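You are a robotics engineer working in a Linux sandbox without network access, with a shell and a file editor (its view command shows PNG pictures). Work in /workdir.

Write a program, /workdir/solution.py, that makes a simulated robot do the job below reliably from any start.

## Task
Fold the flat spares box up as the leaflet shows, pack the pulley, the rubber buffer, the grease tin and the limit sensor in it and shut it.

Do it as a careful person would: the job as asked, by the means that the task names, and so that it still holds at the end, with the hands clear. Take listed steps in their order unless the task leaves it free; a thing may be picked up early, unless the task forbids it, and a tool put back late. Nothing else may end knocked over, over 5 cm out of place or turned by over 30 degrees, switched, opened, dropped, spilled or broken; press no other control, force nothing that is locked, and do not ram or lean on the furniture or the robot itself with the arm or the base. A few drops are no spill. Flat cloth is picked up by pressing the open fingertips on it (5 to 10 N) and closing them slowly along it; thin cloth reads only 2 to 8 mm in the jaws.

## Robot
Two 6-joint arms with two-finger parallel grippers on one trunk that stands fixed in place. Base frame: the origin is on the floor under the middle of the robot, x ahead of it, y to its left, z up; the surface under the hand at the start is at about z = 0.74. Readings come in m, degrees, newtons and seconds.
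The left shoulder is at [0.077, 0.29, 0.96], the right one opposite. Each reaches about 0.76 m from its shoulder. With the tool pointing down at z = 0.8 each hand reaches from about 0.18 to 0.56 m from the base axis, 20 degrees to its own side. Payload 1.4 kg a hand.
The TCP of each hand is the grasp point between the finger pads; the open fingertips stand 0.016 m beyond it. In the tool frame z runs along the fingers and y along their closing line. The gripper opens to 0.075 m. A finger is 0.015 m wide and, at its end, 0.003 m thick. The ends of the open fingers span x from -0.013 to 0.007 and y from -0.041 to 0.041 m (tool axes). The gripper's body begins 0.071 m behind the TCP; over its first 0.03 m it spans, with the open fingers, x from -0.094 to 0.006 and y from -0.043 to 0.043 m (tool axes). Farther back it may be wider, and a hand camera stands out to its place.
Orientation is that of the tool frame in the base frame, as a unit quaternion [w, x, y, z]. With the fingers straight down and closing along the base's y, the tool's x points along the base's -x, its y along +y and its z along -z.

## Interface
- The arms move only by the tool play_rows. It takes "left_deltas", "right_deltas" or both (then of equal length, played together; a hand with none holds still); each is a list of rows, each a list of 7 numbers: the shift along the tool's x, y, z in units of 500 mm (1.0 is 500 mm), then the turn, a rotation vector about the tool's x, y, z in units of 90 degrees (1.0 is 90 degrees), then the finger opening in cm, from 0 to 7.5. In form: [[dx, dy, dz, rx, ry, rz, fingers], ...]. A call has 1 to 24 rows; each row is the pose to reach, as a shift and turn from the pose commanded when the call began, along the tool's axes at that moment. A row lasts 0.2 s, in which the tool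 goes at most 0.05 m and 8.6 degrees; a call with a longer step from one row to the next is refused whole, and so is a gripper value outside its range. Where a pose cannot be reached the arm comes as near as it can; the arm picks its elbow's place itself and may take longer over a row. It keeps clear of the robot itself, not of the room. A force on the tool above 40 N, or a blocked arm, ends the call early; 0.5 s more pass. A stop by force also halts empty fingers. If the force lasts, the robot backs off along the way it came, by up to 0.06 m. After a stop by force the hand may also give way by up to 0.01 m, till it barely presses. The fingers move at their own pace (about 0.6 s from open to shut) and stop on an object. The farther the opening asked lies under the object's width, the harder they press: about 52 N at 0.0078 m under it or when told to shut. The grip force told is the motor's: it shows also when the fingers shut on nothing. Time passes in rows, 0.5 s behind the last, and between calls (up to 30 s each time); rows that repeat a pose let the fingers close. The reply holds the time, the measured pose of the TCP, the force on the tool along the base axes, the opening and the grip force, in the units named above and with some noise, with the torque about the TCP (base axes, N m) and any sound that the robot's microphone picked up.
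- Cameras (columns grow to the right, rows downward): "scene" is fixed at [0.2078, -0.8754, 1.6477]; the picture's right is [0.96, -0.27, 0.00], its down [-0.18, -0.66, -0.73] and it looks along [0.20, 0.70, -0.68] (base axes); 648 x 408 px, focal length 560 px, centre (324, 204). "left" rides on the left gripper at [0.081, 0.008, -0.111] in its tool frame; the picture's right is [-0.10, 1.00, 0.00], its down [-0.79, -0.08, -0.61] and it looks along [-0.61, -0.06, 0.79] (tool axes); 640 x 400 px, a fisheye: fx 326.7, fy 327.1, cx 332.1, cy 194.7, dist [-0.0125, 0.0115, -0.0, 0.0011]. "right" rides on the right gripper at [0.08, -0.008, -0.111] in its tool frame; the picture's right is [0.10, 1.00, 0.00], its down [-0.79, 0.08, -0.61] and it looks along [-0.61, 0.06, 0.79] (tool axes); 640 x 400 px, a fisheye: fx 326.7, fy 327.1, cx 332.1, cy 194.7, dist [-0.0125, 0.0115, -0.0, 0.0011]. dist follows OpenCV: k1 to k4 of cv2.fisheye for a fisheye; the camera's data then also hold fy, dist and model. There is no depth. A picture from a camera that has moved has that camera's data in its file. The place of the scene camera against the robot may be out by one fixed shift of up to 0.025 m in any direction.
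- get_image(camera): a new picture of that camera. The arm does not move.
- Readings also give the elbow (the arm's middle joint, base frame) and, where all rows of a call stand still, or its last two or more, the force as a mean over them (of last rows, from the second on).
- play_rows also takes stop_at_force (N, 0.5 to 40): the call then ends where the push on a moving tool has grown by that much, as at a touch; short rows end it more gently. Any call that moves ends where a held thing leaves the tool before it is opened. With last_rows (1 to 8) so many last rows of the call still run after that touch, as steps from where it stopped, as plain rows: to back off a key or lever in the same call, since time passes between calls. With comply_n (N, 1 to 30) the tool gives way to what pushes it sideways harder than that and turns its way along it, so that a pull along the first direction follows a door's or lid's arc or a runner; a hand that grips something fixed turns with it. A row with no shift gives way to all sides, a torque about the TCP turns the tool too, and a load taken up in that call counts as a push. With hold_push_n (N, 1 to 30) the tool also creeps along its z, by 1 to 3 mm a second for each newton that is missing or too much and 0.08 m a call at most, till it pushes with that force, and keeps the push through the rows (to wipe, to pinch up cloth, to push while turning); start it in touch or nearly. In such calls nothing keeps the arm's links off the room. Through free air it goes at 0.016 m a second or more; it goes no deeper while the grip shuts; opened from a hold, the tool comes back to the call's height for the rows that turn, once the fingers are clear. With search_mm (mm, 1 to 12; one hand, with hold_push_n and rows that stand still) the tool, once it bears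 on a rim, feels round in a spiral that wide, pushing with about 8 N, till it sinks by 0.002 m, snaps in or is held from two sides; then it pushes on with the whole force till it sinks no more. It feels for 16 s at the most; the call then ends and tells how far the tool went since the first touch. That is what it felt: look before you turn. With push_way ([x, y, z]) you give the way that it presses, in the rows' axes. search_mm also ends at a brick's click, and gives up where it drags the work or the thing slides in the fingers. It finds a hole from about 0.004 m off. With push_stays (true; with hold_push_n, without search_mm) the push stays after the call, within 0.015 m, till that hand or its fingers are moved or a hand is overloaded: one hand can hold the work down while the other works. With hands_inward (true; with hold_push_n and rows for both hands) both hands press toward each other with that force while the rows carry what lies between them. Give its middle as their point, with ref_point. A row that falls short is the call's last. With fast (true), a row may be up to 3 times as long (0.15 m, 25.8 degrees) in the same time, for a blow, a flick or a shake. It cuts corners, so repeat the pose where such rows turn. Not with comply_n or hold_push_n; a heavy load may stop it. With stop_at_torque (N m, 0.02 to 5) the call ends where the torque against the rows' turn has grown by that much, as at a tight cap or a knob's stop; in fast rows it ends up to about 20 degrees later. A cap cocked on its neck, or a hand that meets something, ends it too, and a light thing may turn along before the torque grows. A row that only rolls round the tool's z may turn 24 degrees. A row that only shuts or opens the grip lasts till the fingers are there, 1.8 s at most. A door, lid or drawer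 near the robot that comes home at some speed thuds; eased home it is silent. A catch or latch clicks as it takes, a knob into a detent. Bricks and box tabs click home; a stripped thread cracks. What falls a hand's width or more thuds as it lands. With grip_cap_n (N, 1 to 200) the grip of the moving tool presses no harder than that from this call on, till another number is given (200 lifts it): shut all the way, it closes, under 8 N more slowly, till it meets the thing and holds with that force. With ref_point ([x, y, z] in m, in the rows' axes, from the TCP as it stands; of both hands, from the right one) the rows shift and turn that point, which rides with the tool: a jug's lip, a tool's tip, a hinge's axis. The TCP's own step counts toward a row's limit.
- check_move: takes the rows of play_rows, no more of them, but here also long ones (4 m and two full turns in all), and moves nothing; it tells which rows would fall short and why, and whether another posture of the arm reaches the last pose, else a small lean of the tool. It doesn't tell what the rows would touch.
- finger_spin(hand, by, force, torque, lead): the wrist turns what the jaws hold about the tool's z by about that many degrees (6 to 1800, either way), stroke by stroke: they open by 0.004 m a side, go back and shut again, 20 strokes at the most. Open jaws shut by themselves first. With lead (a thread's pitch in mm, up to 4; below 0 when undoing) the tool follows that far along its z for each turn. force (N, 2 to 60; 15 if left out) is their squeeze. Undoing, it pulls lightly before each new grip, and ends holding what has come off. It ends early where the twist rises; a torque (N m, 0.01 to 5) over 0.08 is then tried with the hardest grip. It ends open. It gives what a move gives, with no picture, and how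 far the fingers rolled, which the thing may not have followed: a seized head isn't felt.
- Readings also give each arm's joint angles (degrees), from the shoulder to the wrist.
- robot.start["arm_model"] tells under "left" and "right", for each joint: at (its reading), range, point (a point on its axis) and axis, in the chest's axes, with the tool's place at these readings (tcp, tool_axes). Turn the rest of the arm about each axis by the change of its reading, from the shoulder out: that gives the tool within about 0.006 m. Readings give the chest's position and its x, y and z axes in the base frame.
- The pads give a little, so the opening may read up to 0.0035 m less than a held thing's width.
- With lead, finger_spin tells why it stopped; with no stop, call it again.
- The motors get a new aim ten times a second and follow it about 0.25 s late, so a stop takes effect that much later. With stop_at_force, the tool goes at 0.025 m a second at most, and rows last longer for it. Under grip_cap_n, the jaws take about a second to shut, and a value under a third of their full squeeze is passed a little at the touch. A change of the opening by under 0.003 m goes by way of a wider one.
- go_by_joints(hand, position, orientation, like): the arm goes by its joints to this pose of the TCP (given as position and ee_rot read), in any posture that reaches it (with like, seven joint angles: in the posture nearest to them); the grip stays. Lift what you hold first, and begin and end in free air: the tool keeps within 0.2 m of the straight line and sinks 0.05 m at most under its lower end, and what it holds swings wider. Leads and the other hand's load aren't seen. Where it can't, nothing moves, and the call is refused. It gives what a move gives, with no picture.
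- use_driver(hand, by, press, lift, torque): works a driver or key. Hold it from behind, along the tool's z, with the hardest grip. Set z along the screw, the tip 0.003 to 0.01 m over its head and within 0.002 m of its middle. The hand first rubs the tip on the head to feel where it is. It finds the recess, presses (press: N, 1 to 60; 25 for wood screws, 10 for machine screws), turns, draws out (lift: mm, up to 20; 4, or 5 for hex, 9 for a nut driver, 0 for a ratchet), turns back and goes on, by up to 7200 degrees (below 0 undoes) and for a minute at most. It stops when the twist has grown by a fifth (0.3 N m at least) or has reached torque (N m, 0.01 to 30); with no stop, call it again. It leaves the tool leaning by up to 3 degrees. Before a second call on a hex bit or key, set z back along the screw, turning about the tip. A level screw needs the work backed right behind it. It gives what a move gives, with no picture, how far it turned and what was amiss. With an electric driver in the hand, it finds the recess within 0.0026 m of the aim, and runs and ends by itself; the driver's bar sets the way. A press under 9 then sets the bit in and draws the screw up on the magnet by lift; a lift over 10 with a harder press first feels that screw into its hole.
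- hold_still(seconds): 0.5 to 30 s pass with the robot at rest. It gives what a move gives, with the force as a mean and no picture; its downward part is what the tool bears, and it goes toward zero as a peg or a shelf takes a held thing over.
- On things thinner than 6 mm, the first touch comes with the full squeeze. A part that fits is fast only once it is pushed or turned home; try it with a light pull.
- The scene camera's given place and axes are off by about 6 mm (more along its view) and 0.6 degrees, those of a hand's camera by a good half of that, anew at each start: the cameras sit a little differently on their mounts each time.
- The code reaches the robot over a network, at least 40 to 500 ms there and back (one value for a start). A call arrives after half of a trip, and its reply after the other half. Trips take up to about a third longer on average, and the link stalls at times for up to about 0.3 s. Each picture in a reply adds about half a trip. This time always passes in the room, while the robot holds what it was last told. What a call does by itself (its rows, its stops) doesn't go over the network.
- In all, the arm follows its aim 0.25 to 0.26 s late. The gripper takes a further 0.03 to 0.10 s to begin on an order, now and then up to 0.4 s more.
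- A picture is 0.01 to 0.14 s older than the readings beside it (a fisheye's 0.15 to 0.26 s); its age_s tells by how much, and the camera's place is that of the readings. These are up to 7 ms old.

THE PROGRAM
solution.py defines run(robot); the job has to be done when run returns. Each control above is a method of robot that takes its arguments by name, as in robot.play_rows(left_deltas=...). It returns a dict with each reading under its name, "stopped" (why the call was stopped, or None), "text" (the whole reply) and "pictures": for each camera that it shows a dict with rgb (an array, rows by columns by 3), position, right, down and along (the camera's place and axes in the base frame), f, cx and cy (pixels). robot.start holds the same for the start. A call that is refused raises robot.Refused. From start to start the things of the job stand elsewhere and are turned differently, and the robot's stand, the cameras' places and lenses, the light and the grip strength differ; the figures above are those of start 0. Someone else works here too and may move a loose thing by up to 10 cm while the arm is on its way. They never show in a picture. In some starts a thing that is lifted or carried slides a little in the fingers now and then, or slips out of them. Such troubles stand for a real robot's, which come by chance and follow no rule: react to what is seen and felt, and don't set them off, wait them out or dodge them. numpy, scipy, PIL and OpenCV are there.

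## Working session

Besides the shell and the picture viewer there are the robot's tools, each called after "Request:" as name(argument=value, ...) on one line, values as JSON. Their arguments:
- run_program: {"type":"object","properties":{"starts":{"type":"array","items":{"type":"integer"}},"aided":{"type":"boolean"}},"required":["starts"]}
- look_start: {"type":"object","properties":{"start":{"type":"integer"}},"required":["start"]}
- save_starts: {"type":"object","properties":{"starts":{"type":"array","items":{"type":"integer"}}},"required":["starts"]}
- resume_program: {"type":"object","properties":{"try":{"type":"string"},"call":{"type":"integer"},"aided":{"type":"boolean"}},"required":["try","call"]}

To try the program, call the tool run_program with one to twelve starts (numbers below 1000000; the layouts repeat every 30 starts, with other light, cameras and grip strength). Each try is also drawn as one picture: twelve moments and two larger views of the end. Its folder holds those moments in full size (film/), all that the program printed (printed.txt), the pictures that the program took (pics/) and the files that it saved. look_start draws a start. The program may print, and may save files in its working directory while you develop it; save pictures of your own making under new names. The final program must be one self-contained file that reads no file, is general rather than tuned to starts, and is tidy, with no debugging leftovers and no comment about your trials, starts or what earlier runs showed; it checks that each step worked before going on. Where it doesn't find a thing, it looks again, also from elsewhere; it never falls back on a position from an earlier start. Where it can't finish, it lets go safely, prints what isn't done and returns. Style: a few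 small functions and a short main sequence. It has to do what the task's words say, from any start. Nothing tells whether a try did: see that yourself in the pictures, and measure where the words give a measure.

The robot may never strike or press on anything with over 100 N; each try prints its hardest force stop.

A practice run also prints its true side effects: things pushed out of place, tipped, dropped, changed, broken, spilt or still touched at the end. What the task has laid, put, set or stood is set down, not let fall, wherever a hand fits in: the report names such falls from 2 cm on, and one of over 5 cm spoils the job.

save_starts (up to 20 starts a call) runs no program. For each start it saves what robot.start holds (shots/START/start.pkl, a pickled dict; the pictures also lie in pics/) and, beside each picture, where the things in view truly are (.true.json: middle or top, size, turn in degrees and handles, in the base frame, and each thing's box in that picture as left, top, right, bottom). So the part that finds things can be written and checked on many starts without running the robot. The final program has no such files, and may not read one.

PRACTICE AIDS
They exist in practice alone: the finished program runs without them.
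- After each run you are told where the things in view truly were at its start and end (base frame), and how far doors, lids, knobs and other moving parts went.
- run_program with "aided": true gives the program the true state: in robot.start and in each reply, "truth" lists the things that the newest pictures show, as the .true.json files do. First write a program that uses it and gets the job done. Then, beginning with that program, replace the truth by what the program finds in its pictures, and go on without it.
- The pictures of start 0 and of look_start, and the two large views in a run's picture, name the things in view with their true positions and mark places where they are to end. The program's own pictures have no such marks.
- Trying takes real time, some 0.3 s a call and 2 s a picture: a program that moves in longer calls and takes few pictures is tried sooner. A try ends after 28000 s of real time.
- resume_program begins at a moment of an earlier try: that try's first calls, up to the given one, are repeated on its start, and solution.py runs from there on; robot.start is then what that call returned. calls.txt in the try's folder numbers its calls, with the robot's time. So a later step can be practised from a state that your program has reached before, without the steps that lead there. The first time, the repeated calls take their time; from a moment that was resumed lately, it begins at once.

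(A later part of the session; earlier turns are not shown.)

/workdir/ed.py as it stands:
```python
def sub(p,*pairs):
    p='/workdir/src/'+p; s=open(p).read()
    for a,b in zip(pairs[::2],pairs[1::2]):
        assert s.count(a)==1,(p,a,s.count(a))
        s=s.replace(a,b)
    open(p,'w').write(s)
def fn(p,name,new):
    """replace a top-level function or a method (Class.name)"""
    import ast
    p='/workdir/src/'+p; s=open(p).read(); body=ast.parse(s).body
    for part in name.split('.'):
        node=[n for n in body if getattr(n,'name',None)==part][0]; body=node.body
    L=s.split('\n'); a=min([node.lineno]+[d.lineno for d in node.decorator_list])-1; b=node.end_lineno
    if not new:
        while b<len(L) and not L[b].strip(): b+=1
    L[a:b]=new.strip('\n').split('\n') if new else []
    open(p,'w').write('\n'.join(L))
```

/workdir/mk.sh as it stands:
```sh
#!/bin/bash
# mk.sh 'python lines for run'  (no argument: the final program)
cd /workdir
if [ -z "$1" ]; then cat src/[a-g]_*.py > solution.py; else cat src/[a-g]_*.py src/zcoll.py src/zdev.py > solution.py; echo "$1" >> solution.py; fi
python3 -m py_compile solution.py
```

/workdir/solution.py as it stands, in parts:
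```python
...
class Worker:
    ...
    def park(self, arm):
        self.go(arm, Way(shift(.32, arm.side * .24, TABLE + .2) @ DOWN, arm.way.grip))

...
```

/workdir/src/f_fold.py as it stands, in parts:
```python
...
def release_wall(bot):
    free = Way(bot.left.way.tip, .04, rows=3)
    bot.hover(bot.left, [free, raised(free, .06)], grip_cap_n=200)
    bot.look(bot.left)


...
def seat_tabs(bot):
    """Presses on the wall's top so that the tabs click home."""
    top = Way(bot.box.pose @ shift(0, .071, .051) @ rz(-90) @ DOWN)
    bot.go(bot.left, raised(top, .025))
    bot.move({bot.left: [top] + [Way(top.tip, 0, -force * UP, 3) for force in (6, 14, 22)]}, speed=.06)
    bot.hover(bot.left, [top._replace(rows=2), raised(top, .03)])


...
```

```bash
cd /workdir && cat src/e_carry.py src/f_fold.py src/g_shut.py
```

```text
# ---------------------------------------------------------------- carrying the parts

SLOTS = np.array([(x, y, CARD) for x in (.027, -.025) for y in (-.026, .026)])


def grasp_tip(place, heading, lean):
    """The fingertips round a part that stands at this place."""
    return leaning(place + .009 * UP, heading, lean) @ shift(z=.006 / cos(lean) - .004 * sin(lean))


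def choose_grasp(bot, name, onward=()):
    """The arm, heading, lean and finger opening with which a part, and the places `onward`, are reached most upright."""
    _, place, lying = bot.parts[name]
    for lean in range(5, 55, 5):
        for arm in sorted(bot.arms, key=lambda arm: norm(place - arm.points[0])):
            heading, width = arm.bearing(place), PARTS[name].width
            if name == 'limit sensor':
                quarters = round((heading - lying) / 90)
                heading, width = lying + 90 * quarters, .044 if quarters % 2 else .024
            stances = [(place, heading)] + [(other, arm.bearing(other)) for other in onward]
            tips = [grasp_tip(*stance, lean - 5) for stance in stances]
            if all(arm.reaches(shift(z=height) @ tip) for tip in tips for height in (0, .06)):
                return arm, heading, lean, width + .02
    raise Mishap(f'the {name} is out of reach')


def pick_up(bot, name, onward):
    """Looks at a part from close by and grips it. Gives the arm and its lean, or None."""
    arm, heading, lean, opening = choose_grasp(bot, name, onward)
    place = bot.parts[name].place
    bot.park(bot.left if arm is bot.right else bot.right)
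    bot.go(arm, raised(Way(grasp_tip(place, heading, lean) @ shift(z=-.03), .075), .025))
    seen = [s for s in sightings(bot.view(arm), name) if norm(s.place - place) < .06]
    if not seen:
        find_parts(bot, [name])
        return None
    bot.parts[name] = max(seen, key=lambda s: s.score - 3 * norm(s.place - place))
    if norm(bot.parts[name].place - place) > .015:
        return None
    if name == 'limit sensor':
        heading += (bot.parts[name].heading - heading + 45) % 90 - 45
    grasp = Way(grasp_tip(bot.parts[name].place, heading, lean), opening)
    bot.move({arm: [raised(grasp, .028), grasp]}, speed=.1)
    bot.move({arm: [Way(grasp.tip)]}, settle=3, grip_cap_n=20)
    if arm.width > .012:
        return arm, lean
    bot.hover(arm, [grasp, raised(grasp, .06)], grip_cap_n=200)


def free_slot(bot):
    return max(SLOTS, key=lambda slot: min([.045] + [norm(slot - taken) for taken in bot.packed.values()]))


def carry(bot, name, spot=None):
    """One go at taking a part to a spot on the table or, without one, into the box."""
    grasp = pick_up(bot, name, [] if spot is None else [spot])
    if not grasp:
        return
    arm, lean = grasp
    source, width, height = arm.way, arm.width, .06 if spot is None else .028

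    def place():
        return apply(bot.box.pose, free_slot(bot)) if spot is None else spot

    def goal():
        stance = (bot.box['heading'], max(min(lean, 10), lean - 18)) if spot is None else (arm.bearing(spot), lean)
        return Way(grasp_tip(place() + .001 * UP, *stance))

    try:
        bot.move({arm: [raised(source, height), raised(goal(), height)]})
        if spot is None:
            bot.look(arm)
    except Mishap:
        bot.move({arm: [raised(source, height), source]}, speed=.1)
        raise
    if arm.width > .012:
        bot.move({arm: [raised(goal(), height - .01), goal()]}, speed=.1, settle=2)
    held, free = arm.width > .012, Way(arm.way.tip, width + .01, rows=3)
    bot.hover(arm, [free, Way(raised(goal(), height + .005).tip, free.grip)], grip_cap_n=200)
    bot.parts[name] = bot.parts[name]._replace(place=place())
    if not held:
        find_parts(bot, [name])


def clear_way(bot, goal):
    """Moves the parts that lie where the box is to be slid and worked on."""
    path = [between(bot.box.pose, goal, share) for share in np.linspace(0, 1, 6)[1:]]
    needed = np.any([covered(bot.box, place, .02) for place in path], 0) | covered(bot.box, goal, .042)

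    def aside(name):
        return not needed[distances(bot.parts[name].place) < CELL].any()

    def move_aside(name):
        room = room_in(bot.free, .026, 0, .02, .02) & ~needed
        for other in PARTS.keys() - {name}:
            room &= distances(bot.parts[other].place) > .05
        carry(bot, name, nearest_room(room, bot.parts[name].place, .008, .03, .02, .02))

    for name in loose_parts(bot):
        insist(f'the {name} could not be moved out of the way', lambda: aside(name), lambda: move_aside(name), 5)


# ---------------------------------------------------------------- holding and sliding the box

def drag_blank(bot, goal):
    """Slides the flat blank with the fingertips of both hands, which go farther than the card since the arms give."""
    start = bot.box.pose
    spots = {bot.left: (0, .11 if bot.box['front wall'] < 10 else .01, CARD), bot.right: (0, -.15, CARD)}

    def way(arm, share, press=0, rows=1):
        pull = apply(goal, spots[arm]) - apply(start, spots[arm])
        beyond = pull * [.25 if pull[0] > 0 else .1, .06, 0] + .016 * pull / max(norm(pull), .012)
        return Way(pose(apply(between(start, goal, share), spots[arm]) + share * beyond) @ DOWN, 0, -press * UP, rows)

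    count = max(3, *(steps(way(arm, 0).tip, way(arm, 1).tip, .017, 8) for arm in spots))
    bot.move({arm: [raised(arm.way, .02), raised(way(arm, 0), .04)] for arm in spots})
    bot.move({arm: [raised(way(arm, 0), -.001), way(arm, 0, 8, 2)] for arm in spots}, speed=.06, settle=0)
    bot.move({arm: [way(arm, (k + 1) / count, 8) for k in range(count)] for arm in spots}, hold_push_n=5)
    bot.move({arm: [way(arm, 1, -2, 8), raised(way(arm, 1), .09)] for arm in spots})
    bot.box.state[:3], bot.station = (*goal[:2, 3], bearing(goal[:, 0])), goal
    for arm in spots:
        arm.in_step = False
        bot.hover(arm, [arm.way])
        bot.look(arm)


def place_blank(bot, farthest=.372):
    """Brings the blank square before the robot, with table all round it for the fingers unless that puts it too far."""
    x, y, z = nearest_room(bot.free & (GRID[..., 0] > .18), np.array([.352, .03]), .14, .12, .3, .195)
    goal = shift(min(x, farthest), y, z)
    clear_way(bot, goal)
    within = .016 if bot.box['near side'] < 40 else .025
    insist('the blank could not be slid into place', lambda: bot.box.lies_at(goal, within), lambda: drag_blank(bot, goal))
    bot.station = bot.box.pose


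def inspect(bot, arm, y, expected=()):
    """Looks down on the box from above this place along it."""
    bot.go(arm, Way(bot.box.pose @ shift(.03, y, .12) @ DOWN, .075))
    bot.look(arm, expected)


def hold_down(bot, arm, place, lean, force):
    def way():
        return Way(bot.box.pose @ shift(*place) @ rx(lean) @ DOWN, 0, -force * UP, 3)

    bot.go(arm, backed(way(), .07))
    bot.look(arm)
    bot.move({arm: [backed(way(), .02), raised(way(), -.001), raised(way(), -.001), way()]}, speed=.08)


def let_up(bot, arm):
    bot.move({arm: [Way(arm.way.tip, rows=2), backed(arm.way, .07)]}, settle=0)


def wall_grip(place, height, opening):
    return Way(place @ shift(0, .073, height) @ DOWN, opening)


def slide_box(bot, goal):
    """Takes the box by its front wall and slides it; the left hand keeps hold."""
    arm = bot.left
    clear_way(bot, goal)
    bot.park(bot.right)
    bot.go(arm, wall_grip(bot.box.pose, .08, .04))
    bot.look(arm)
    bot.move({arm: [wall_grip(bot.box.pose, .06, .04), wall_grip(bot.box.pose, .025, .04)]})
    bot.move({arm: [wall_grip(bot.box.pose, .025, 0)]}, settle=3, grip_cap_n=12)
    bot.move({arm: [wall_grip(goal, .025, 0)]}, speed=.1, settle=2)
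    bot.box.state[:3], bot.station = (*goal[:2, 3], bearing(goal[:, 0])), goal


def release_wall(bot):
    free = Way(bot.left.way.tip, .04, rows=3)
    bot.hover(bot.left, [free, raised(free, .06)], grip_cap_n=200)
    bot.look(bot.left)


# ---------------------------------------------------------------- folding

# How a hand works on a panel: its place along the crease, its turn and roll, how far the edge is pried up, the
# crease's moment, how far the panel is bent, and the angles between which it has to come to rest.
Fold = namedtuple('Fold', 'along turn roll pried moment top least most')
FOLDS = {
    'inner wall': Fold(0, 0, 0, 42, 0, 0, 0, 0),
    'far side': Fold(-.044, 0, -17, 37, .2, 150, 62, 80),
    'near side': Fold(.044, 180, 17, 37, .2, 150, 62, 80),
    'far wing': Fold(.033, 180, 24, 39, .26, 168, 84, 96),
    'near wing': Fold(-.033, 0, -24, 39, .26, 168, 84, 96),
    'flap': Fold(0, 180, 0, 39, .125, 116, 45, 65),
}


def fold_frame(box, name):
    return box.pose @ CREASES[name] @ shift(x=FOLDS[name].along)


def outer_finger(box, name, y, z, lead, opening):
    """The hand's pose with its outer fingertip at (y, z) from a crease, and lower than the inner one by `lead`."""
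    fold = FOLDS[name]
    corner = fold_frame(box, name) @ shift(0, y, z + .005 * abs(sin(fold.roll)))
    return corner @ rx(-lead) @ shift(y=-opening / 2) @ ry(fold.roll) @ rz(fold.turn) @ DOWN


def over_panel(box, name):
    """From where the lifted edge of a panel shows against the table."""
    return Way(outer_finger(box, name, PANELS[name].length + .008, .05, 0, .06) @ shift(x=.035), .06)


def pry(bot, arm, name):
    """Sets one fingertip against a flat panel's edge, slides the other over the card up to its crease, pinches and
    tips the edge up."""
    box, fold, length = bot.box, FOLDS[name], PANELS[name].length
    frame, opening = fold_frame(box, name), min(.075, length + .028)

    def way(gap, height, inward=0, down=0, rows=1):
        return Way(outer_finger(box, name, length + gap, height - CARD / 2, 5.5, opening), opening,
                   frame[:3, :3] @ (0, -inward, -down), rows)

    bot.hover(arm, [way(.009, .015)], grip_cap_n=11)
    height = .001
    for _ in range(4):
        bot.braced(arm, [way(.009, height + .003), way(.008, height), way(-.001, height, rows=2), way(0, height, 3, 0, 2)],
                   speed=.06)
        gap = -arm.lag() @ frame[:3, 1]
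        if abs(gap) < .004:
            break
        height += .0008 * np.sign(gap)      # the finger stuck on the table, or went over the edge
        bot.braced(arm, [way(gap, height + .004)], settle=0)
    bot.braced(arm, [way(0, 0, 3, 2), way(0, 0, 3, 17, 2)], speed=.06)
    for down in (17, 13, 9):
        bot.move({arm: [way(0, 0, 2, down)._replace(grip=length + .001)]}, settle=3)
        if arm.width < length + .007:
            break
    width = arm.width
    pivot = frame @ shift(0, length - width - .001, CARD / 2)
    start = outer_finger(box, name, length, -CARD / 2, np.degrees(CARD / width), width)
    top = bearing((length * cos(fold.pried) + width - length, length * sin(fold.pried)))
    ways = [Way(pivot @ rx(angle) @ inv(pivot) @ start, 0, -17 * UP) for angle in np.linspace(4, top, 6)]
    bot.braced(arm, ways[:1], settle=0)
    bot.braced(arm, ways, grip_cap_n=22)
    free = Way(arm.way.tip, min(.075, arm.width + .014), rows=2)
    bot.hover(arm, [free._replace(force=.7 * arm.way.force, rows=1), free, raised(free, .025), over_panel(box, name)],
              grip_cap_n=200)
    bot.look(arm, {name: 8})


def lift_edge(bot, arm, name):
    """Pries until a fingertip fits under the edge."""
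    bot.go(arm, over_panel(bot.box, name))
    bot.look(arm, {name: bot.box[name]})
    insist(f'the edge of the {name} could not be lifted', lambda: bot.box[name] > 7.5,
           lambda: pry(bot, arm, name), 6)


def sweep(bot, arm, name):
    """Gets a fingertip under the lifted edge and bends the panel far past upright, since card springs back.
    A push away from the robot drives the soft arm down, so the hand then keeps more upright and higher."""
    box, fold, length, start = bot.box, FOLDS[name], PANELS[name].length, bot.box[name]
    slant, clearance, deepest = (4.5, .0008, .0085) if 'near' in name else (8, -.0005, .0135)
    bite, opening = np.clip(length * sin(start) - clearance, .003, .007), .05

    def at(y, z, lead, force=(0, 0, 0), rows=1):
        return Way(outer_finger(box, name, y, z, lead, opening), opening, fold_frame(box, name)[:3, :3] @ force, rows)

    def way(angle, back=0., up=0., push=1):
        outward, onward = rx(angle)[:3, 1], rx(angle)[:3, 2]
        moment = fold.moment * np.interp(angle, [0, 20, 90], [0, .65, .8]) * np.clip((angle - start) / 15, 0, 1)
        force = onward * moment / length - outward * np.interp(angle, [20, 50, 80], [6, 4, 0])
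        return at(length * cos(angle) + CARD / 2 * sin(angle) + back,
                  length * sin(angle) - np.interp(angle, [start, max(60, start + 1)], [bite, deepest]) + up,
                  np.interp(angle, [60, 120], [slant, 3]), force * push)

    bot.hover(arm, [way(start, .007, .025, 0)])
    bot.braced(arm, [way(start, .007, -.001, 0), way(start, 0, -.001, 0), way(start, 0, -.001)._replace(rows=2)], speed=.06)
    bot.braced(arm, [way(angle) for angle in np.linspace(start, 90, 11)[1:]])
    if fold.top < 120:
        bot.braced(arm, [way(97), way(fold.top - 6)], settle=2)
        bot.braced(arm, [way(90, push=0), way(70, push=0), way(55, .006, .035, 0)])
    else:
        y, z, push = -.6 * length, .48 * length, .83 * fold.moment / length
        ways = [at(-.3 * length, .62 * length, 4, (0, -1.3 * push, -1), 2)]
        for _ in range(3):
            bot.braced(arm, ways + [at(y, z, 3, (0, -push, -3), 2)])
            lag = (inv(fold_frame(box, name)) @ arm.tip())[1, 3] + opening / 2 - y
            ways, push = [], push + np.clip(300 * lag, -3, 3)
            if lag < .004:
                break
        low = y * np.tan(np.radians(fold.top))
        bot.braced(arm, [at(y, z, 3, (0, -push, -3), 2), at(y, low, 3, (0, -.6 * push, -9), 4)], settle=2)
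        bot.braced(arm, [at(y, z, 3, rows=3), at(0, .7 * length, 5, rows=2), at(.012, length + .025, 5)])
    bot.look(arm, {name: (fold.least + fold.most) / 2})


def raise_panel(bot, arm, name):
    def act():
        if bot.box[name] < 40:
            lift_edge(bot, arm, name)
        sweep(bot, arm, name)

    insist(f'the {name} is not up', lambda: bot.box[name] > FOLDS[name].least, act, 4)


def fold_sides(bot):
    """The inner wall's edge is pried up first, while there is still room for the hand."""
    place_blank(bot)
    if bot.box['inner wall'] < 7.5:
        hold_down(bot, bot.right, (0, -.16, CARD), 15, 14)
        lift_edge(bot, bot.left, 'inner wall')
        let_up(bot, bot.right)
    for name, farthest in (('far side', .372), ('near side', .45)):
        if bot.box[name] < FOLDS[name].least:
            place_blank(bot, farthest)
            hold_down(bot, bot.right, (-.008, -.052, CARD), 21, 20)
            raise_panel(bot, bot.left, name)
            let_up(bot, bot.right)


def push_ear(bot, arm, name):
    """Takes an ear round with the closed fingers; its side gives way a little."""
    box, side, start = bot.box, PANELS[name].parent, bot.box[name]
< truncated lines 324-389 >
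...] + 1, start[1] + 8), (3, 32), (5, 45), (7, 60), (10, 75), (15, 90), (25, 100), (40, 102), (55, 100)]
    bot.braced(arm, [way(*angles) for angles in curl if sum(angles) > sum(start)], speed=.1)
    bot.braced(arm, [way(*angles, push=0) for angles in ((50, 80), (40, 60), (30, 45))] + [way(25, 40, .02, .04, 0)])
    bot.look(arm, {'front wall': 25, 'inner wall': 45})


def pinch_side(bot, name):
    """The right hand sets a side upright and holds it. Gives the way points to let go by."""
    arm, far = bot.right, 1 if 'far' in name else -1

    def way(out, height, opening, rows=1):
        tip = bot.box.pose @ shift(far * (.0715 + out), -.05, height) @ ry(-2 * far) @ rx(22) @ rz(90)
        return Way(tip @ DOWN, opening, rows=rows)

    bot.go(arm, way(.006, .075, .045))
    bot.move({arm: [way(.006, .022, .045)]}, speed=.1)
    bot.move({arm: [way(0, .022, 0, 3)]}, settle=2, grip_cap_n=25)
    return [way(.003, .022, .04, 2), way(.003, .075, .04)]


def on_double_wall(box, height, opening, down=0):
    return Way(box.pose @ shift(.018, .0725, height) @ ry(13) @ DOWN, opening, -down * UP, 3)


def roll_inner_wall(bot):
    """One fingertip on the inner wall stands the front wall up till the other meets that. The two then pinch across
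    the corner and roll the inner wall over the ears."""
    box, arm = bot.box, bot.left
    frame, start = box.crease('front wall') @ shift(x=.018), (box['front wall'], box['inner wall'])

    def way(wall, roll, inward=0, down=0, back=0., rows=1):
        roll = max(roll, start[1])
        inner = on_inner_wall(wall, roll, .021)[0] + (0, back + np.interp(wall + roll, [90, 140], [.003, 0]), 0)
        span = apply(rx(wall), (0, .026, -CARD / 2)) - inner if wall > 85 else (0, .029, -.029)
        tip = frame @ pose(inner + np.divide(span, 2)) @ rx(bearing(span[1:])) @ DOWN
        return Way(tip, norm(span), frame[:3, :3] @ (0, -inward, -down), rows)

    bot.go(arm, way(*start, back=.025), height=.12)
    bot.braced(arm, [way(*start)] + [way(*angles, 4) for angles in np.linspace(start, (75, 62), 5)[1:]], speed=.08)
    bot.braced(arm, [way(86, 70, 3, 2, rows=2), way(90, 80, 2, 3, rows=3)], speed=.06)
    let_up(bot, bot.right)
    bot.move({bot.right: pinch_side(bot, 'far side')}, grip_cap_n=200)
    release = pinch_side(bot, 'near side')
    ways = [way(90, roll, 1, 6, rows=2) for roll in (100, 120, 135, 150, 165)]
    bot.move({arm: ways + [on_double_wall(box, .021, .011, 6)]}, speed=.06)
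    bot.move({bot.right: release}, grip_cap_n=200)
    box.update(LOCKED)


def tabs_clicked(bot):
    return bot.sounds.count('click') >= 2


def press_ridge(bot):
    """The right hand bears on the double wall's ridge while the left one squeezes and eases by turns: a squeeze
    brings the tabs over their slots, and they sink once the fingers let the card slide."""
    box, arm = bot.box, bot.right

    def way(y, height, force=0, rows=1):
        return Way(box.pose @ shift(-.045, y, height) @ rx(30) @ rz(-60) @ DOWN, 0, -force * UP, rows)

    def pinch(*openings):
        for opening in openings:
            bot.move({bot.left: [on_double_wall(box, .018, opening)]}, settle=3)

    def bear(y):
        """Gives the place across the ridge to try next."""
        bot.move({arm: [way(y, .066), way(y, .055)]}, speed=.06)
        for force in (20, 24, 26):
            bot.move({arm: [way(y, .052, force, 5)]}, speed=.06)
            pinch(.015, .0075)
            _, aside, sunk = arm.lag() @ box.pose[:3, :3]
            if sunk > .02:
                bot.move({arm: [Way(shift(z=.06) @ arm.tip(), rows=4)]})
                return y + .003 * np.sign(aside)
            if tabs_clicked(bot):
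                break
        bot.move({arm: [way(y, .054, 0, 4), way(y, .064)]})
        return y - .002

    y = .074
    bot.go(arm, backed(way(y, .06), .04), height=.09)
    bot.look(arm)
    pinch(.018, .0075)
    for _ in range(4):
        if not tabs_clicked(bot):
            y = bear(y)
    bot.move({arm: [backed(way(y, .07), .05), raised(backed(way(y, .07), .1), -.03)]})
    bot.park(arm)
    free = Way(bot.left.way.tip, .04, rows=3)
    bot.hover(bot.left, [free, raised(free, .05)])
    inspect(bot, bot.left, .07, {'front wall': 90})


def seat_tabs(bot):
    """Presses on the wall's top so that the tabs click home."""
    top = Way(bot.box.pose @ shift(0, .071, .051) @ rz(-90) @ DOWN)
    bot.go(bot.left, raised(top, .025))
    bot.move({bot.left: [top] + [Way(top.tip, 0, -force * UP, 3) for force in (6, 14, 22)]}, speed=.06)
    bot.hover(bot.left, [top._replace(rows=2), raised(top, .03)])


def fold_front(bot):
    box = bot.box
    if box['front wall'] < 75:
        if not bot.right.way.force.any():
            place_blank(bot)
            hold_base(bot)
        insist('the front wall is not up', lambda: box['front wall'] + box['inner wall'] > 50, lambda: raise_front_wall(bot))
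        bot.sounds = ''
        roll_inner_wall(bot)
        press_ridge(bot)
        if box['front wall'] < 75:
            box.update(SPRUNG)
            raise Mishap('the inner wall sprang back')
    box.update(LOCKED)
    bot.tracker.fast = set(LOCKED)
    seat_tabs(bot)
    if not tabs_clicked(bot):
        seat_tabs(bot)
    if not tabs_clicked(bot):
        print('The inner wall stays down, but its tabs were not heard to click.')


def fold_lid_flaps(bot):
    """The tuck flap is bent less than the wings: its spring against the front wall is what keeps the lid shut."""
    slide_box(bot, pose(nearest_room(bot.free & (GRID[..., 0] > .2), np.array([bot.box['x'], .11]), .125, .1, .3, .095)))
    release_wall(bot)
    hold_down(bot, bot.left, (0, -.15, CARD), -33, 18)
    for name in ('far wing', 'near wing', 'flap'):
        raise_panel(bot, bot.right, name)
    let_up(bot, bot.left)
    bot.park(bot.right)


def crease_back_ear(bot, name):
    """Now that the sides are fast, bends a back ear right over so that it stays square."""
    box, arm, start = bot.box, bot.right, bot.box[name]

    def way(angle, back=0., up=0., push=1):
        ear = box.crease(name) @ rx(angle)
        place = apply(ear, (0, .04, -CARD / 2 - np.interp(angle, [90, 170], [.004, .008]) - back)) + up * UP
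        return Way(pose(place, box.pose[:3, :3]) @ rx(22) @ ry(-22 if 'far' in name else 0) @ DOWN, 0,
                   ear[:3, 2] * push * np.interp(angle, [start, 150, 170], [0, 1.2, 2.5]))

    bot.go(arm, way(start, .015, .05, 0))
    bot.look(arm)
    bot.move({arm: [way(start, .015, 0, 0)] + [way(angle) for angle in np.linspace(start, 174, 9)]}, speed=.1, settle=2)
    bot.hover(arm, [way(angle, push=0) for angle in (153, 131, 110)] + [way(110, .004, .05, 0)], speed=.1)
    bot.look(arm, {name: 90})


def packing_place(bot):
    return pose(nearest_room(bot.free, np.array([.335, 0]), .08, .08, .28, .1))


def square_back_ears(bot):
    slide_box(bot, packing_place(bot))
    for name in ('far back ear', 'near back ear'):
        insist(f'the {name} is not square', lambda: bot.box[name] > 79, lambda: crease_back_ear(bot, name))
    bot.park(bot.right)
    release_wall(bot)


def centre_box(bot):
    if not bot.box.lies_at(packing_place(bot), .02):
        slide_box(bot, packing_place(bot))
        release_wall(bot)


def pack(bot):
    """The parts that need the most lean take the far slots."""
    def in_box(name):
        return apply(inv(bot.box.pose), bot.parts[name].place)

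    centre_box(bot)
    for name in sorted(loose_parts(bot), key=lambda name: -choose_grasp(bot, name)[2]):
        insist(f'the {name} is not packed', lambda: abs(in_box(name)[:2]).max() < .065,
               lambda: carry(bot, name), 6)
        bot.packed[name] = in_box(name)


# ---------------------------------------------------------------- shutting the lid

def lid_frame(back, lid):
    """The lid in the frame of the back wall's crease."""
    return rx(back) @ shift(y=.0471) @ rx(lid)


def lid_slope(box):
    return 180 - box['back wall'] - box['lid']


def lift_lid(bot):
    """Lifts the lid by its flap and lowers it again, so that it stays a little off the table."""
    box, arm = bot.box, bot.right

    def way(back, lid, opening=0., pull=0, rows=1):
        frame = box.crease('back wall')
        flap = frame @ lid_frame(back, lid) @ shift(y=.143) @ rx(max(box['flap'], 50) - 90)
        return Way(flap @ shift(z=.02) @ rz(180) @ DOWN, opening, (frame @ rx(back))[:3, 1] * pull, rows)

    bot.go(arm, backed(way(box['back wall'], box['lid'], .05), .06))
    bot.look(arm, {'flap': box['flap']})
    start = box['back wall'], box['lid']
    bot.move({arm: [backed(way(*start, .024), .03), way(*start, .024)]}, speed=.1)
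    bot.move({arm: [way(*start)]}, settle=3, grip_cap_n=20)
    bot.move({arm: [way(*angles, pull=1) for angles in np.linspace(start, (48, 10), 6)[1:]] + [way(34, 8), way(20, 4)]},
             speed=.1)
    free = way(16, 3, .05, rows=3)
    bot.hover(arm, [free, backed(free, .05)], grip_cap_n=200)
    bot.look(arm, {'back wall': 12})


def on_lid(box, slope, reach, tilt):
    """The open right hand on the sloping lid, its middle at `reach` from the crease, tilted so that one finger touches."""
    tip = box.pose @ shift(0, -.0765, .0484) @ rx(slope) @ shift(0, reach, CARD / 2 + .0375 * abs(sin(tilt))) @ rx(tilt)
    return Way(tip @ DOWN, .075)


def across_corner(box, slope, push, press, rows=3):
    """One finger of the right hand holds the sloping lid down and the other one backs the wall."""
    wall, lid = np.array([0, -.0778, .04]), apply(shift(0, -.0765, .0484) @ rx(slope), (0, .055, CARD / 2))
    tip = box.pose @ pose((wall + lid) / 2) @ rx(bearing((lid - wall)[1:])) @ DOWN
    return Way(tip, norm(lid - wall), box.pose[:3, :3] @ (0, push, -press), rows)


def swing_lid(bot):
    """Takes the back wall and the lid over with a finger under the lid's end, then holds the lid near its crease."""
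    box, arm = bot.box, bot.right
    frame, start = box.crease('back wall'), (box['back wall'], box['lid'])

    def way(back, lid, away=0., bite=.032, push=.8):
        panel = lid_frame(back, lid)
        finger = apply(panel, (0, .143, -CARD / 2)) + (0, away, 0) - bite * rx(max(back + lid, 50))[:3, 1]
        return Way(frame @ pose(finger) @ rx(-40) @ shift(y=-.0375) @ rz(180) @ DOWN, .075, (frame @ panel)[:3, 2] * push)

    bot.hover(arm, [way(*start, .04, -.03, 0), way(*start, .016, .03, 0)])
    arc = [(start[0] + 8, start[1] + 2), (45, 5), (60, 7), (77, 9), (88, 16), (90, 26), (90, 38), (90, 48)]
    arc = [(back, max(lid, start[1])) for back, lid in arc if back > start[0]]
    bot.move({arm: [way(*angles) for angles in arc]}, speed=.1)
    bot.move({arm: [on_lid(box, 34, .142, 7), on_lid(box, 31, .087, 6), on_lid(box, 31, .08, -9), on_lid(box, 29, .01, -9),
                    across_corner(box, 28, 0, 1)]}, speed=.08)


def tuck_flap(bot):
    """The left hand bends the flap with a level push near its edge and leads it down behind the front wall."""
    box, left, right = bot.box, bot.left, bot.right

    def finger(y, z, push=0., rows=1):
        return Way(box.pose @ shift(0, y, z) @ rx(-46) @ DOWN, 0, -push * box.pose[:3, 1], rows)

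    def corner(slope, push, press, rows=3):
        return across_corner(box, slope - excess, push, press, rows)

    bot.hover(left, [Way(left.way.tip, rows=2), finger(.082, .054), finger(.125, .085)])
    box['back wall'] = 90
    for aim in (19, 24, 29):
        bot.move({right: [across_corner(box, aim, .5, 2)]}, speed=.06)
        bot.look(left, {'lid': 69})
        if lid_slope(box) > 16:     # the flap's edge clears the wall
            break
    excess = max(0, lid_slope(box) - aim - 3)
    _, y, z = apply(inv(box.pose) @ box.crease('flap') @ rx(box['flap']), (0, .031, -CARD / 2))
    bot.hover(left, [finger(y + .016, z + .018), finger(y + .004, z + .004)], speed=.1)
    bot.move({left: [finger(y, z, rows=2), finger(.06, z, 4.4, 8)],
              right: [right.way._replace(rows=2), across_corner(box, aim + 6, 4.4, 2, 8)]}, settle=2)
    bot.move({left: [finger(.062, .05, 4.4, 6)], right: [corner(13, 4.4, 3, 6), corner(8, 4, 6)]})
    bot.move({left: [finger(.075, .056, rows=3), finger(.125, .085)], right: [corner(7, 1, 5), corner(3, 1.5, 6)]},
             speed=.08)
    free = Way(corner(4, 0, 0).tip, .068, rows=3)
    bot.hover(right, [free, raised(free, .07)], speed=.08)
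    bot.look(left, {'back wall': 88, 'lid': 90, 'flap': 87})


def press_lid(bot):
    """Presses the lid's front end down till it is level with the rim."""
    top = Way(bot.box.pose @ shift(0, .05, .0497) @ rx(-20) @ DOWN)
    bot.park(bot.right)
    bot.go(bot.left, raised(top, .04))
    bot.move({bot.left: [top, Way(top.tip, 0, -3 * UP, 2)]}, speed=.06)
    bot.hover(bot.left, [raised(top, .04), Way(bot.box.pose @ shift(0, .125, .085) @ rx(-46) @ DOWN)])
    bot.look(bot.left, {'lid': 92})


def shut(bot):
    if lid_slope(bot.box) > 13:
        centre_box(bot)
        bot.park(bot.right)
        hold_down(bot, bot.left, (0, .072, .0497), -46, 9)
        insist('the lid could not be lifted', lambda: lid_slope(bot.box) < 173, lambda: lift_lid(bot))
        swing_lid(bot)
        tuck_flap(bot)
    if lid_slope(bot.box) < 13:
        press_lid(bot)
    if lid_slope(bot.box) > 6:
        raise Mishap('the lid does not stay shut')


# ---------------------------------------------------------------- the job

def let_go(bot):
    """Eases off, opens and takes both hands up and aside."""
    bot.move({arm: [Way(arm.way.tip, arm.way.grip, rows=3)] for arm in bot.arms})
    free = {arm: Way(shift(z=.004) @ arm.way.tip, np.clip(arm.width + .008, .04, .075), rows=3) for arm in bot.arms}
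    bot.move({arm: [way, raised(way, .06)] for arm, way in free.items()}, grip_cap_n=200)
    for arm in bot.arms:
        bot.park(arm)


STEPS = [survey, fold_sides, fold_ears, fold_front, fold_lid_flaps, square_back_ears, pack, shut]


def start_over(bot, aside):
    """Lets go and looks how things stand."""
    let_go(bot)
    if bot.free is not None:
        views = look_around(bot, [(x, y + aside, *rest) for x, y, *rest in VIEWPOINTS[:3]])
        if not bot.tracker.recover(views):
            raise Mishap('the box was lost from sight')
        bot.station = bot.box.pose
        note_parts(bot, views, loose_parts(bot))


def carry_out(bot, step):
    """A step goes by the state that it finds, so after a mishap it is begun anew. Gives the mishap that outlasts this."""
    for attempt in range(6):
        try:
            if attempt:
                start_over(bot, 0 if attempt % 2 else .04)
            return step(bot)
        except (Mishap, bot.robot.Refused, ValueError) as mishap:
            trouble = mishap
    return trouble


def run(robot):
    bot = Worker(robot)
    for number, step in enumerate(STEPS):
        trouble = carry_out(bot, step)
        if trouble:
            print(f'Stopped: {trouble}. Not done:', ', '.join(left.__name__.replace('_', ' ') for left in STEPS[number:]))
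            break
    carry_out(bot, let_go)
```

```bash
cd /workdir && cat > /tmp/x.py <<'EOF'
from ed import *
sub('f_fold.py', """    bot.park(bot.right)
    release_wall(bot)


def centre_box""", """    bot.park(bot.right)
    release_wall(bot)
    seat_tabs(bot)


def centre_box""")
EOF
PYTHONPATH=. python3 /tmp/x.py && ./mk.sh && grep -n "def square_back_ears" -A 10 solution.py && awk 'length > 130' solution.py; timeout 400 python3 t23.py all buffer 2>&1 | tail -15; sed -n 185,265p src/f_fold.py
```

```text
1402:def square_back_ears(bot):
1403-    slide_box(bot, packing_place(bot))
1404-    for name in ('far back ear', 'near back ear'):
1405-        insist(f'the {name} is not square', lambda: bot.box[name] > 79, lambda: crease_back_ear(bot, name))
1406-    bot.park(bot.right)
1407-    release_wall(bot)
1408-    seat_tabs(bot)
1409-
1410-
1411-def centre_box(bot):
1412-    if not bot.box.lies_at(packing_place(bot), .02):
rubber buffer close 61 missed [] mean [1. 1.] sd [3.8 6.2] max [12.8 19.5]
   far 932 seen 432
   false
      1
      (706, '091_start8', [(np.float64(-0.09), [0.545, -0.056])], None)
            lag = (inv(fold_frame(box, name)) @ arm.tip())[1, 3] + opening / 2 - y
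            ways, push = [], push + np.clip(300 * lag, -3, 3)
            if lag < .004:
                break
        low = y * np.tan(np.radians(fold.top))
        bot.braced(arm, [at(y, z, 3, (0, -push, -3), 2), at(y, low, 3, (0, -.6 * push, -9), 4)], settle=2)
        bot.braced(arm, [at(y, z, 3, rows=3), at(0, .7 * length, 5, rows=2), at(.012, length + .025, 5)])
    bot.look(arm, {name: (fold.least + fold.most) / 2})


def raise_panel(bot, arm, name):
    def act():
        if bot.box[name] < 40:
            lift_edge(bot, arm, name)
        sweep(bot, arm, name)

    insist(f'the {name} is not up', lambda: bot.box[name] > FOLDS[name].least, act, 4)


def fold_sides(bot):
    """The inner wall's edge is pried up first, while there is still room for the hand."""
    place_blank(bot)
    if bot.box['inner wall'] < 7.5:
        hold_down(bot, bot.right, (0, -.16, CARD), 15, 14)
        lift_edge(bot, bot.left, 'inner wall')
        let_up(bot, bot.right)
    for name, farthest in (('far side', .372), ('near side', .45)):
        if bot.box[name] < FOLDS[name].least:
            place_blank(bot, farthest)
            hold_down(bot, bot.right, (-.008, -.052, CARD), 21, 20)
            raise_panel(bot, bot.left, name)
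            let_up(bot, bot.right)


def push_ear(bot, arm, name):
    """Takes an ear round with the closed fingers; its side gives way a little."""
    box, side, start = bot.box, PANELS[name].parent, bot.box[name]
    (far, turn), front = (1, 20) if 'far' in name else (-1, 45), 1 if 'front' in name else -1

    def way(angle, back=0., up=0., push=1):
        ear = box.crease(name, {side: np.interp(angle, [30, 110], [box[side], 88])}) @ rx(angle)
        place = apply(ear, (far * .002, .036, -.0063 - back)) + up * UP
        tip = pose(place, box.pose[:3, :3]) @ rx(-10 * front) @ rz(turn * front)
        return Way(tip @ DOWN, 0, ear[:3, 2] * push * np.clip((angle - start) / 20, 0, 1))

    bot.go(arm, way(start, .018, .05, 0))
    bot.look(arm)
    bot.move({arm: [way(start, .018, 0, 0)] + [way(angle) for angle in np.linspace(start, 138, 11)]}, speed=.1, settle=2)
    back, rest = ((120, 105, 90), 70) if norm(arm.lag()) < .02 else ((20, 5), 25)       # or the finger jammed on the ear
    bot.hover(arm, [way(angle, push=0) for angle in back] + [way(back[-1], .004, .06, 0)], speed=.1)
    bot.look(arm, {name: rest, side: box[side] - 3})


def hold_base(bot):
    """The right hand holds the base down while the left one works on the front."""
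    bot.go(bot.left, Way(bot.box.pose @ shift(.09, .12, .09) @ rx(-10) @ DOWN))
    hold_down(bot, bot.right, (0, -.03, CARD), 15, 18)


def fold_ears(bot):
    def fold_pair(arm, end):
        for name in (f'far {end} ear', f'near {end} ear'):
            insist(f'the {name} is not in', lambda: bot.box[name] > 52, lambda: push_ear(bot, arm, name))

    place_blank(bot)
    bot.park(bot.right)
    hold_down(bot, bot.left, (0, .055, CARD), -18, 14)
    fold_pair(bot.right, 'back')
    let_up(bot, bot.left)
    hold_base(bot)
    fold_pair(bot.left, 'front')


LOCKED = {'far side': 89, 'near side': 89, 'far front ear': 90, 'near front ear': 90, 'front wall': 89.5, 'inner wall': 180}
SPRUNG = {'far side': 81, 'near side': 81, 'far front ear': 80, 'near front ear': 80, 'inner wall': 100}


def on_inner_wall(wall, roll, reach=.0458):
    """A point on the inner wall's face and the way that it folds, in the frame of the front wall's crease."""
    top, rest = split_roll(roll)
    inner = rx(wall) @ shift(y=.0471) @ rx(top) @ shift(y=.0069) @ rx(rest)
```

Request:
run_program(starts=[144,145,146,147,148,149,150,151,152,153,154,155])

```text
start 144: the program ran to its end; ended at 647 s after 395 calls; force stops 0; side effects: none; picture: runs/104_start144/film.png
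truly, at the start (base frame, m): flat spares box middle [0.343, 0.043, 0.741], turned 161.0 degrees; pulley middle [0.517, 0.027, 0.749], turned 143.0 degrees; flat spares box inside top [0.342, 0.041, 0.743], turned 161.0 degrees; rubber buffer middle [0.402, 0.261, 0.749], turned -85.0 degrees; grease tin middle [0.438, -0.169, 0.749], turned 108.0 degrees; limit sensor middle [0.526, -0.084, 0.748], turned 20.0 degrees; flat spares box right side middle [0.253, 0.075, 0.741], turned to -0.0 degrees (shut 90.0, open 0.0); flat spares box right front ear middle [0.287, 0.171, 0.741], turned to -0.0 degrees (shut 90.0, open 0.0); flat spares box right back ear middle [0.22, -0.019, 0.741], turned to 0.0 degrees (shut 90.0, open 0.0); flat spares box front wall middle [0.376, 0.138, 0.741], turned to -0.0 degrees (shut 90.0, open 0.0); flat spares box wall top middle [0.385, 0.163, 0.741], turned to -0.0 degrees (shut 90.0, open 0.0); flat spares box back wall middle [0.309, -0.052, 0.741], turned to -0.0 degrees (shut 90.0, open 0.0); flat spares box inner wall middle [0.394, 0.188, 0.741], turned to 0.0 degrees (shut 90.0, open 0.0); flat spares box lid flap middle [0.248, -0.226, 0.741], turned to 0.0 degrees (shut 90.0, open 0.0); flat spares box left side middle [0.433, 0.011, 0.741], turned to -0.0 degrees (shut 90.0, open 0.0); orange t-shirt middle [0.41, -0.658, 0.766], its own corners (two of the hem, then the upper outer ends) [[0.355, -0.681, 0.746], [0.38, -0.634, 0.742], [0.419, -0.692, 0.741], [0.408, -0.512, 0.747]], the middle of its top edge [0.449, -0.62, 0.742], 20% lying open
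truly, at the end (base frame, m): flat spares box middle [0.329, 0.012, 0.741], turned 179.0 degrees; flat spares box inside top [0.329, 0.01, 0.743], turned 179.0 degrees; flat spares box wall top middle [0.331, 0.086, 0.789], turned to 89.6 degrees (shut 90.0, open 0.0); white guide roller middle [0.325, 0.34, 0.746], turned -90.0 degrees; flat spares box front wall middle [0.331, 0.089, 0.765], turned to 89.4 degrees (shut 90.0, open 0.0); flat spares box right front ear middle [0.288, 0.086, 0.765], turned to 89.6 degrees (shut 90.0, open 0.0); white guide roller middle [0.4, 0.34, 0.746], turned -90.0 degrees; flat spares box inner wall middle [0.331, 0.082, 0.765], turned to 89.5 degrees (shut 90.0, open 0.0); flat spares box lid flap middle [0.33, 0.077, 0.767], turned to 86.3 degrees (shut 90.0, open 0.0); flat spares box back wall middle [0.328, -0.065, 0.765], turned to 87.6 degrees (shut 90.0, open 0.0); flat spares box right back ear middle [0.283, -0.06, 0.765], turned to 89.8 degrees (shut 90.0, open 0.0); orange bridge bar middle [0.25, 0.38, 0.744], turned 0.0 degrees; brass spacer middle [0.325, 0.415, 0.746], turned -90.0 degrees; steel thumb nut middle [0.47, 0.35, 0.747], turned 90.0 degrees; brass spacer middle [0.4, 0.415, 0.746], turned -90.0 degrees; flat spares box lid middle [0.329, 0.005, 0.787], turned to 93.4 degrees (shut 90.0, open 0.0)
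truly, parts that move: flat spares box right side turns from 90 (shut) to 0 (open) degrees: -0 at the start, -0 to 144.8 on the way, 89.4 at the end; flat spares box right front ear turns from 90 (shut) to 0 (open) degrees: -0 at the start, -21.7 to 132.2 on the way, 89.6 at the end; flat spares box right back ear turns from 90 (shut) to 0 (open) degrees: 0 at the start, -21.7 to 172 on the way, 89.8 at the end; flat spares box front wall turns from 90 (shut) to 0 (open) degrees: -0 at the start, -0.3 to 93.5 on the way, 89.4 at the end; flat spares box wall top turns from 90 (shut) to 0 (open) degrees: -0 at the start, -0.5 to 90.1 on the way, 89.6 at the end; flat spares box back wall turns from 90 (shut) to 0 (open) degrees: -0 at the start, -2.2 to 90.6 on the way, 87.6 at the end; flat spares box inner wall turns from 90 (shut) to 0 (open) degrees: 0 at the start, -0.2 to 107.1 on the way, 89.5 at the end; flat spares box lid flap turns from 90 (shut) to 0 (open) degrees: 0 at the start, 0 to 122.2 on the way, 86.3 at the end

start 145: the program ran to its end; ended at 587 s after 361 calls; force stops 0; side effects: none; picture: runs/104_start145/film.png
truly, at the start (base frame, m): flat spares box middle [0.355, -0.012, 0.741], turned 173.0 degrees; pulley middle [0.551, 0.063, 0.749], turned -20.0 degrees; flat spares box inside top [0.355, -0.013, 0.743], turned 173.0 degrees; rubber buffer middle [0.5, -0.039, 0.749], turned -81.0 degrees; grease tin middle [0.505, -0.13, 0.749], turned -9.0 degrees; limit sensor middle [0.521, -0.237, 0.748], turned -156.0 degrees; flat spares box lid middle [0.332, -0.205, 0.741], turned to -0.0 degrees (shut 90.0, open 0.0); flat spares box left lid wing middle [0.416, -0.218, 0.741], turned to 0.0 degrees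 (shut 90.0, open 0.0); flat spares box lid flap middle [0.322, -0.295, 0.741], turned to 0.0 degrees (shut 90.0, open 0.0); flat spares box right front ear middle [0.273, 0.101, 0.741], turned to -0.0 degrees (shut 90.0, open 0.0); flat spares box right lid wing middle [0.248, -0.198, 0.741], turned to 0.0 degrees (shut 90.0, open 0.0); flat spares box right side middle [0.261, 0.0, 0.741], turned to -0.0 degrees (shut 90.0, open 0.0); flat spares box back wall middle [0.344, -0.111, 0.741], turned to -0.0 degrees (shut 90.0, open 0.0); flat spares box front wall middle [0.367, 0.088, 0.741], turned to -0.0 degrees (shut 90.0, open 0.0); flat spares box left back ear middle [0.438, -0.122, 0.741], turned to 0.0 degrees (shut 90.0, open 0.0); flat spares box wall top middle [0.37, 0.115, 0.741], turned to -0.0 degrees (shut 90.0, open 0.0)
truly, at the end (base frame, m): flat spares box inside top [0.333, 0.017, 0.743], turned -177.0 degrees; orange bridge bar middle [0.35, 0.28, 0.744], turned 0.0 degrees; flat spares box wall top middle [0.329, 0.092, 0.789], turned to 86.9 degrees (shut 90.0, open 0.0); white guide roller middle [0.425, 0.24, 0.746], turned -90.0 degrees; flat spares box front wall middle [0.329, 0.095, 0.765], turned to 89.4 degrees (shut 90.0, open 0.0); flat spares box inner wall middle [0.329, 0.088, 0.766], turned to 92.3 degrees (shut 90.0, open 0.0); flat spares box right front ear middle [0.287, 0.09, 0.765], turned to 89.6 degrees (shut 90.0, open 0.0); brass spacer middle [0.425, 0.315, 0.746], turned -90.0 degrees; flat spares box back wall middle [0.338, -0.059, 0.765], turned to 87.4 degrees (shut 90.0, open 0.0); white guide roller middle [0.5, 0.24, 0.746], turned -90.0 degrees; flat spares box lid middle [0.334, 0.012, 0.787], turned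 to 93.8 degrees (shut 90.0, open 0.0); brass spacer middle [0.5, 0.315, 0.746], turned -90.0 degrees; flat spares box right side middle [0.262, 0.015, 0.765], turned to 89.4 degrees (shut 90.0, open 0.0); flat spares box right lid wing middle [0.267, 0.01, 0.769], turned to 90.5 degrees (shut 90.0, open 0.0); flat spares box left side middle [0.405, 0.023, 0.765], turned to 89.4 degrees (shut 90.0, open 0.0); black carriage plate middle [0.475, 0.43, 0.77], turned -90.0 degrees
truly, parts that move: flat spares box lid turns from 90 (shut) to 0 (open) degrees: -0 at the start, -0.5 to 93.8 on the way, 93.8 at the end; flat spares box left lid wing turns from 90 (shut) to 0 (open) degrees: 0 at the start, 0 to 172 on the way, 90.8 at the end; flat spares box lid flap turns from 90 (shut) to 0 (open) degrees: 0 at the start, 0 to 109.3 on the way, 85.8 at the end; flat spares box right front ear turns from 90 (shut) to 0 (open) degrees: -0 at the start, -21 to 134.8 on the way, 89.6 at the end; flat spares box right lid wing turns from 90 (shut) to 0 (open) degrees: 0 at the start, 0 to 172 on the way, 90.5 at the end; flat spares box right side turns from 90 (shut) to 0 (open) degrees: -0 at the start, -0 to 144.4 on the way, 89.4 at the end; flat spares box back wall turns from 90 (shut) to 0 (open) degrees: -0 at the start, -0.2 to 90.5 on the way, 87.4 at the end; flat spares box front wall turns from 90 (shut) to 0 (open) degrees: -0 at the start, -0.4 to 91.8 on the way, 89.4 at the end

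start 146: the program ran to its end; ended at 669 s after 318 calls; force stops 0; side effects: none; picture: runs/104_start146/film.png
truly, at the start (base frame, m): flat spares box middle [0.351, 0.028, 0.741], turned 170.0 degrees; pulley middle [0.55, 0.185, 0.749], turned 179.0 degrees; flat spares box inside top [0.351, 0.027, 0.743], turned 170.0 degrees; rubber buffer middle [0.567, -0.119, 0.749], turned -114.0 degrees; grease tin middle [0.558, 0.03, 0.749], turned -34.0 degrees; limit sensor middle [0.595, 0.126, 0.748], turned 98.0 degrees; flat spares box inner wall middle [0.378, 0.18, 0.741], turned to 0.0 degrees (shut 90.0, open 0.0); flat spares box wall top middle [0.373, 0.154, 0.741], turned to -0.0 degrees (shut 90.0, open 0.0); flat spares box front wall middle [0.369, 0.127, 0.741], turned to -0.0 degrees (shut 90.0, open 0.0); flat spares box right front ear middle [0.276, 0.146, 0.741], turned to -0.0 degrees (shut 90.0, open 0.0); flat spares box right back ear middle [0.24, -0.053, 0.741], turned to 0.0 degrees (shut 90.0, open 0.0); flat spares box right lid wing middle [0.232, -0.152, 0.741], turned to 0.0 degrees (shut 90.0, open 0.0); flat spares box back wall middle [0.333, -0.07, 0.741], turned to -0.0 degrees (shut 90.0, open 0.0); flat spares box lid middle [0.316, -0.164, 0.741], turned to 0.0 degrees (shut 90.0, open 0.0); flat spares box left front ear middle [0.463, 0.112, 0.741], turned to -0.0 degrees (shut 90.0, open 0.0); flat spares box right side middle [0.257, 0.045, 0.741], turned to -0.0 degrees (shut 90.0, open 0.0)
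truly, at the end (base frame, m): flat spares box middle [0.334, 0.007, 0.741], turned -178.0 degrees; flat spares box inside top [0.334, 0.005, 0.743], turned -178.0 degrees; flat spares box wall top middle [0.332, 0.08, 0.789], turned to 87.6 degrees (shut 90.0, open 0.0); flat spares box front wall middle [0.332, 0.083, 0.765], turned to 89.4 degrees (shut 90.0, open 0.0); flat spares box right front ear middle [0.289, 0.079, 0.765], turned to 89.6 degrees (shut 90.0, open 0.0); flat spares box inner wall middle [0.332, 0.076, 0.766], turned to 91.5 degrees (shut 90.0, open 0.0); flat spares box back wall middle [0.336, -0.071, 0.765], turned to 87.5 degrees (shut 90.0, open 0.0); flat spares box lid flap middle [0.332, 0.072, 0.766], turned to 86.0 degrees (shut 90.0, open 0.0); flat spares box right back ear middle [0.291, -0.068, 0.765], turned to 89.7 degrees (shut 90.0, open 0.0); white guide roller middle [0.375, 0.39, 0.746], turned -90.0 degrees; orange bridge bar middle [0.3, 0.43, 0.744], turned 0.0 degrees; white guide roller middle [0.45, 0.39, 0.746], turned -90.0 degrees; flat spares box lid middle [0.334, 0.0, 0.787], turned to 93.7 degrees (shut 90.0, open 0.0); flat spares box right lid wing middle [0.268, 0.0, 0.769], turned to 92.3 degrees (shut 90.0, open 0.0); flat spares box right side middle [0.262, 0.004, 0.765], turned to 89.4 degrees (shut 90.0, open 0.0); brass spacer middle [0.375, 0.465, 0.746], turned -90.0 degrees
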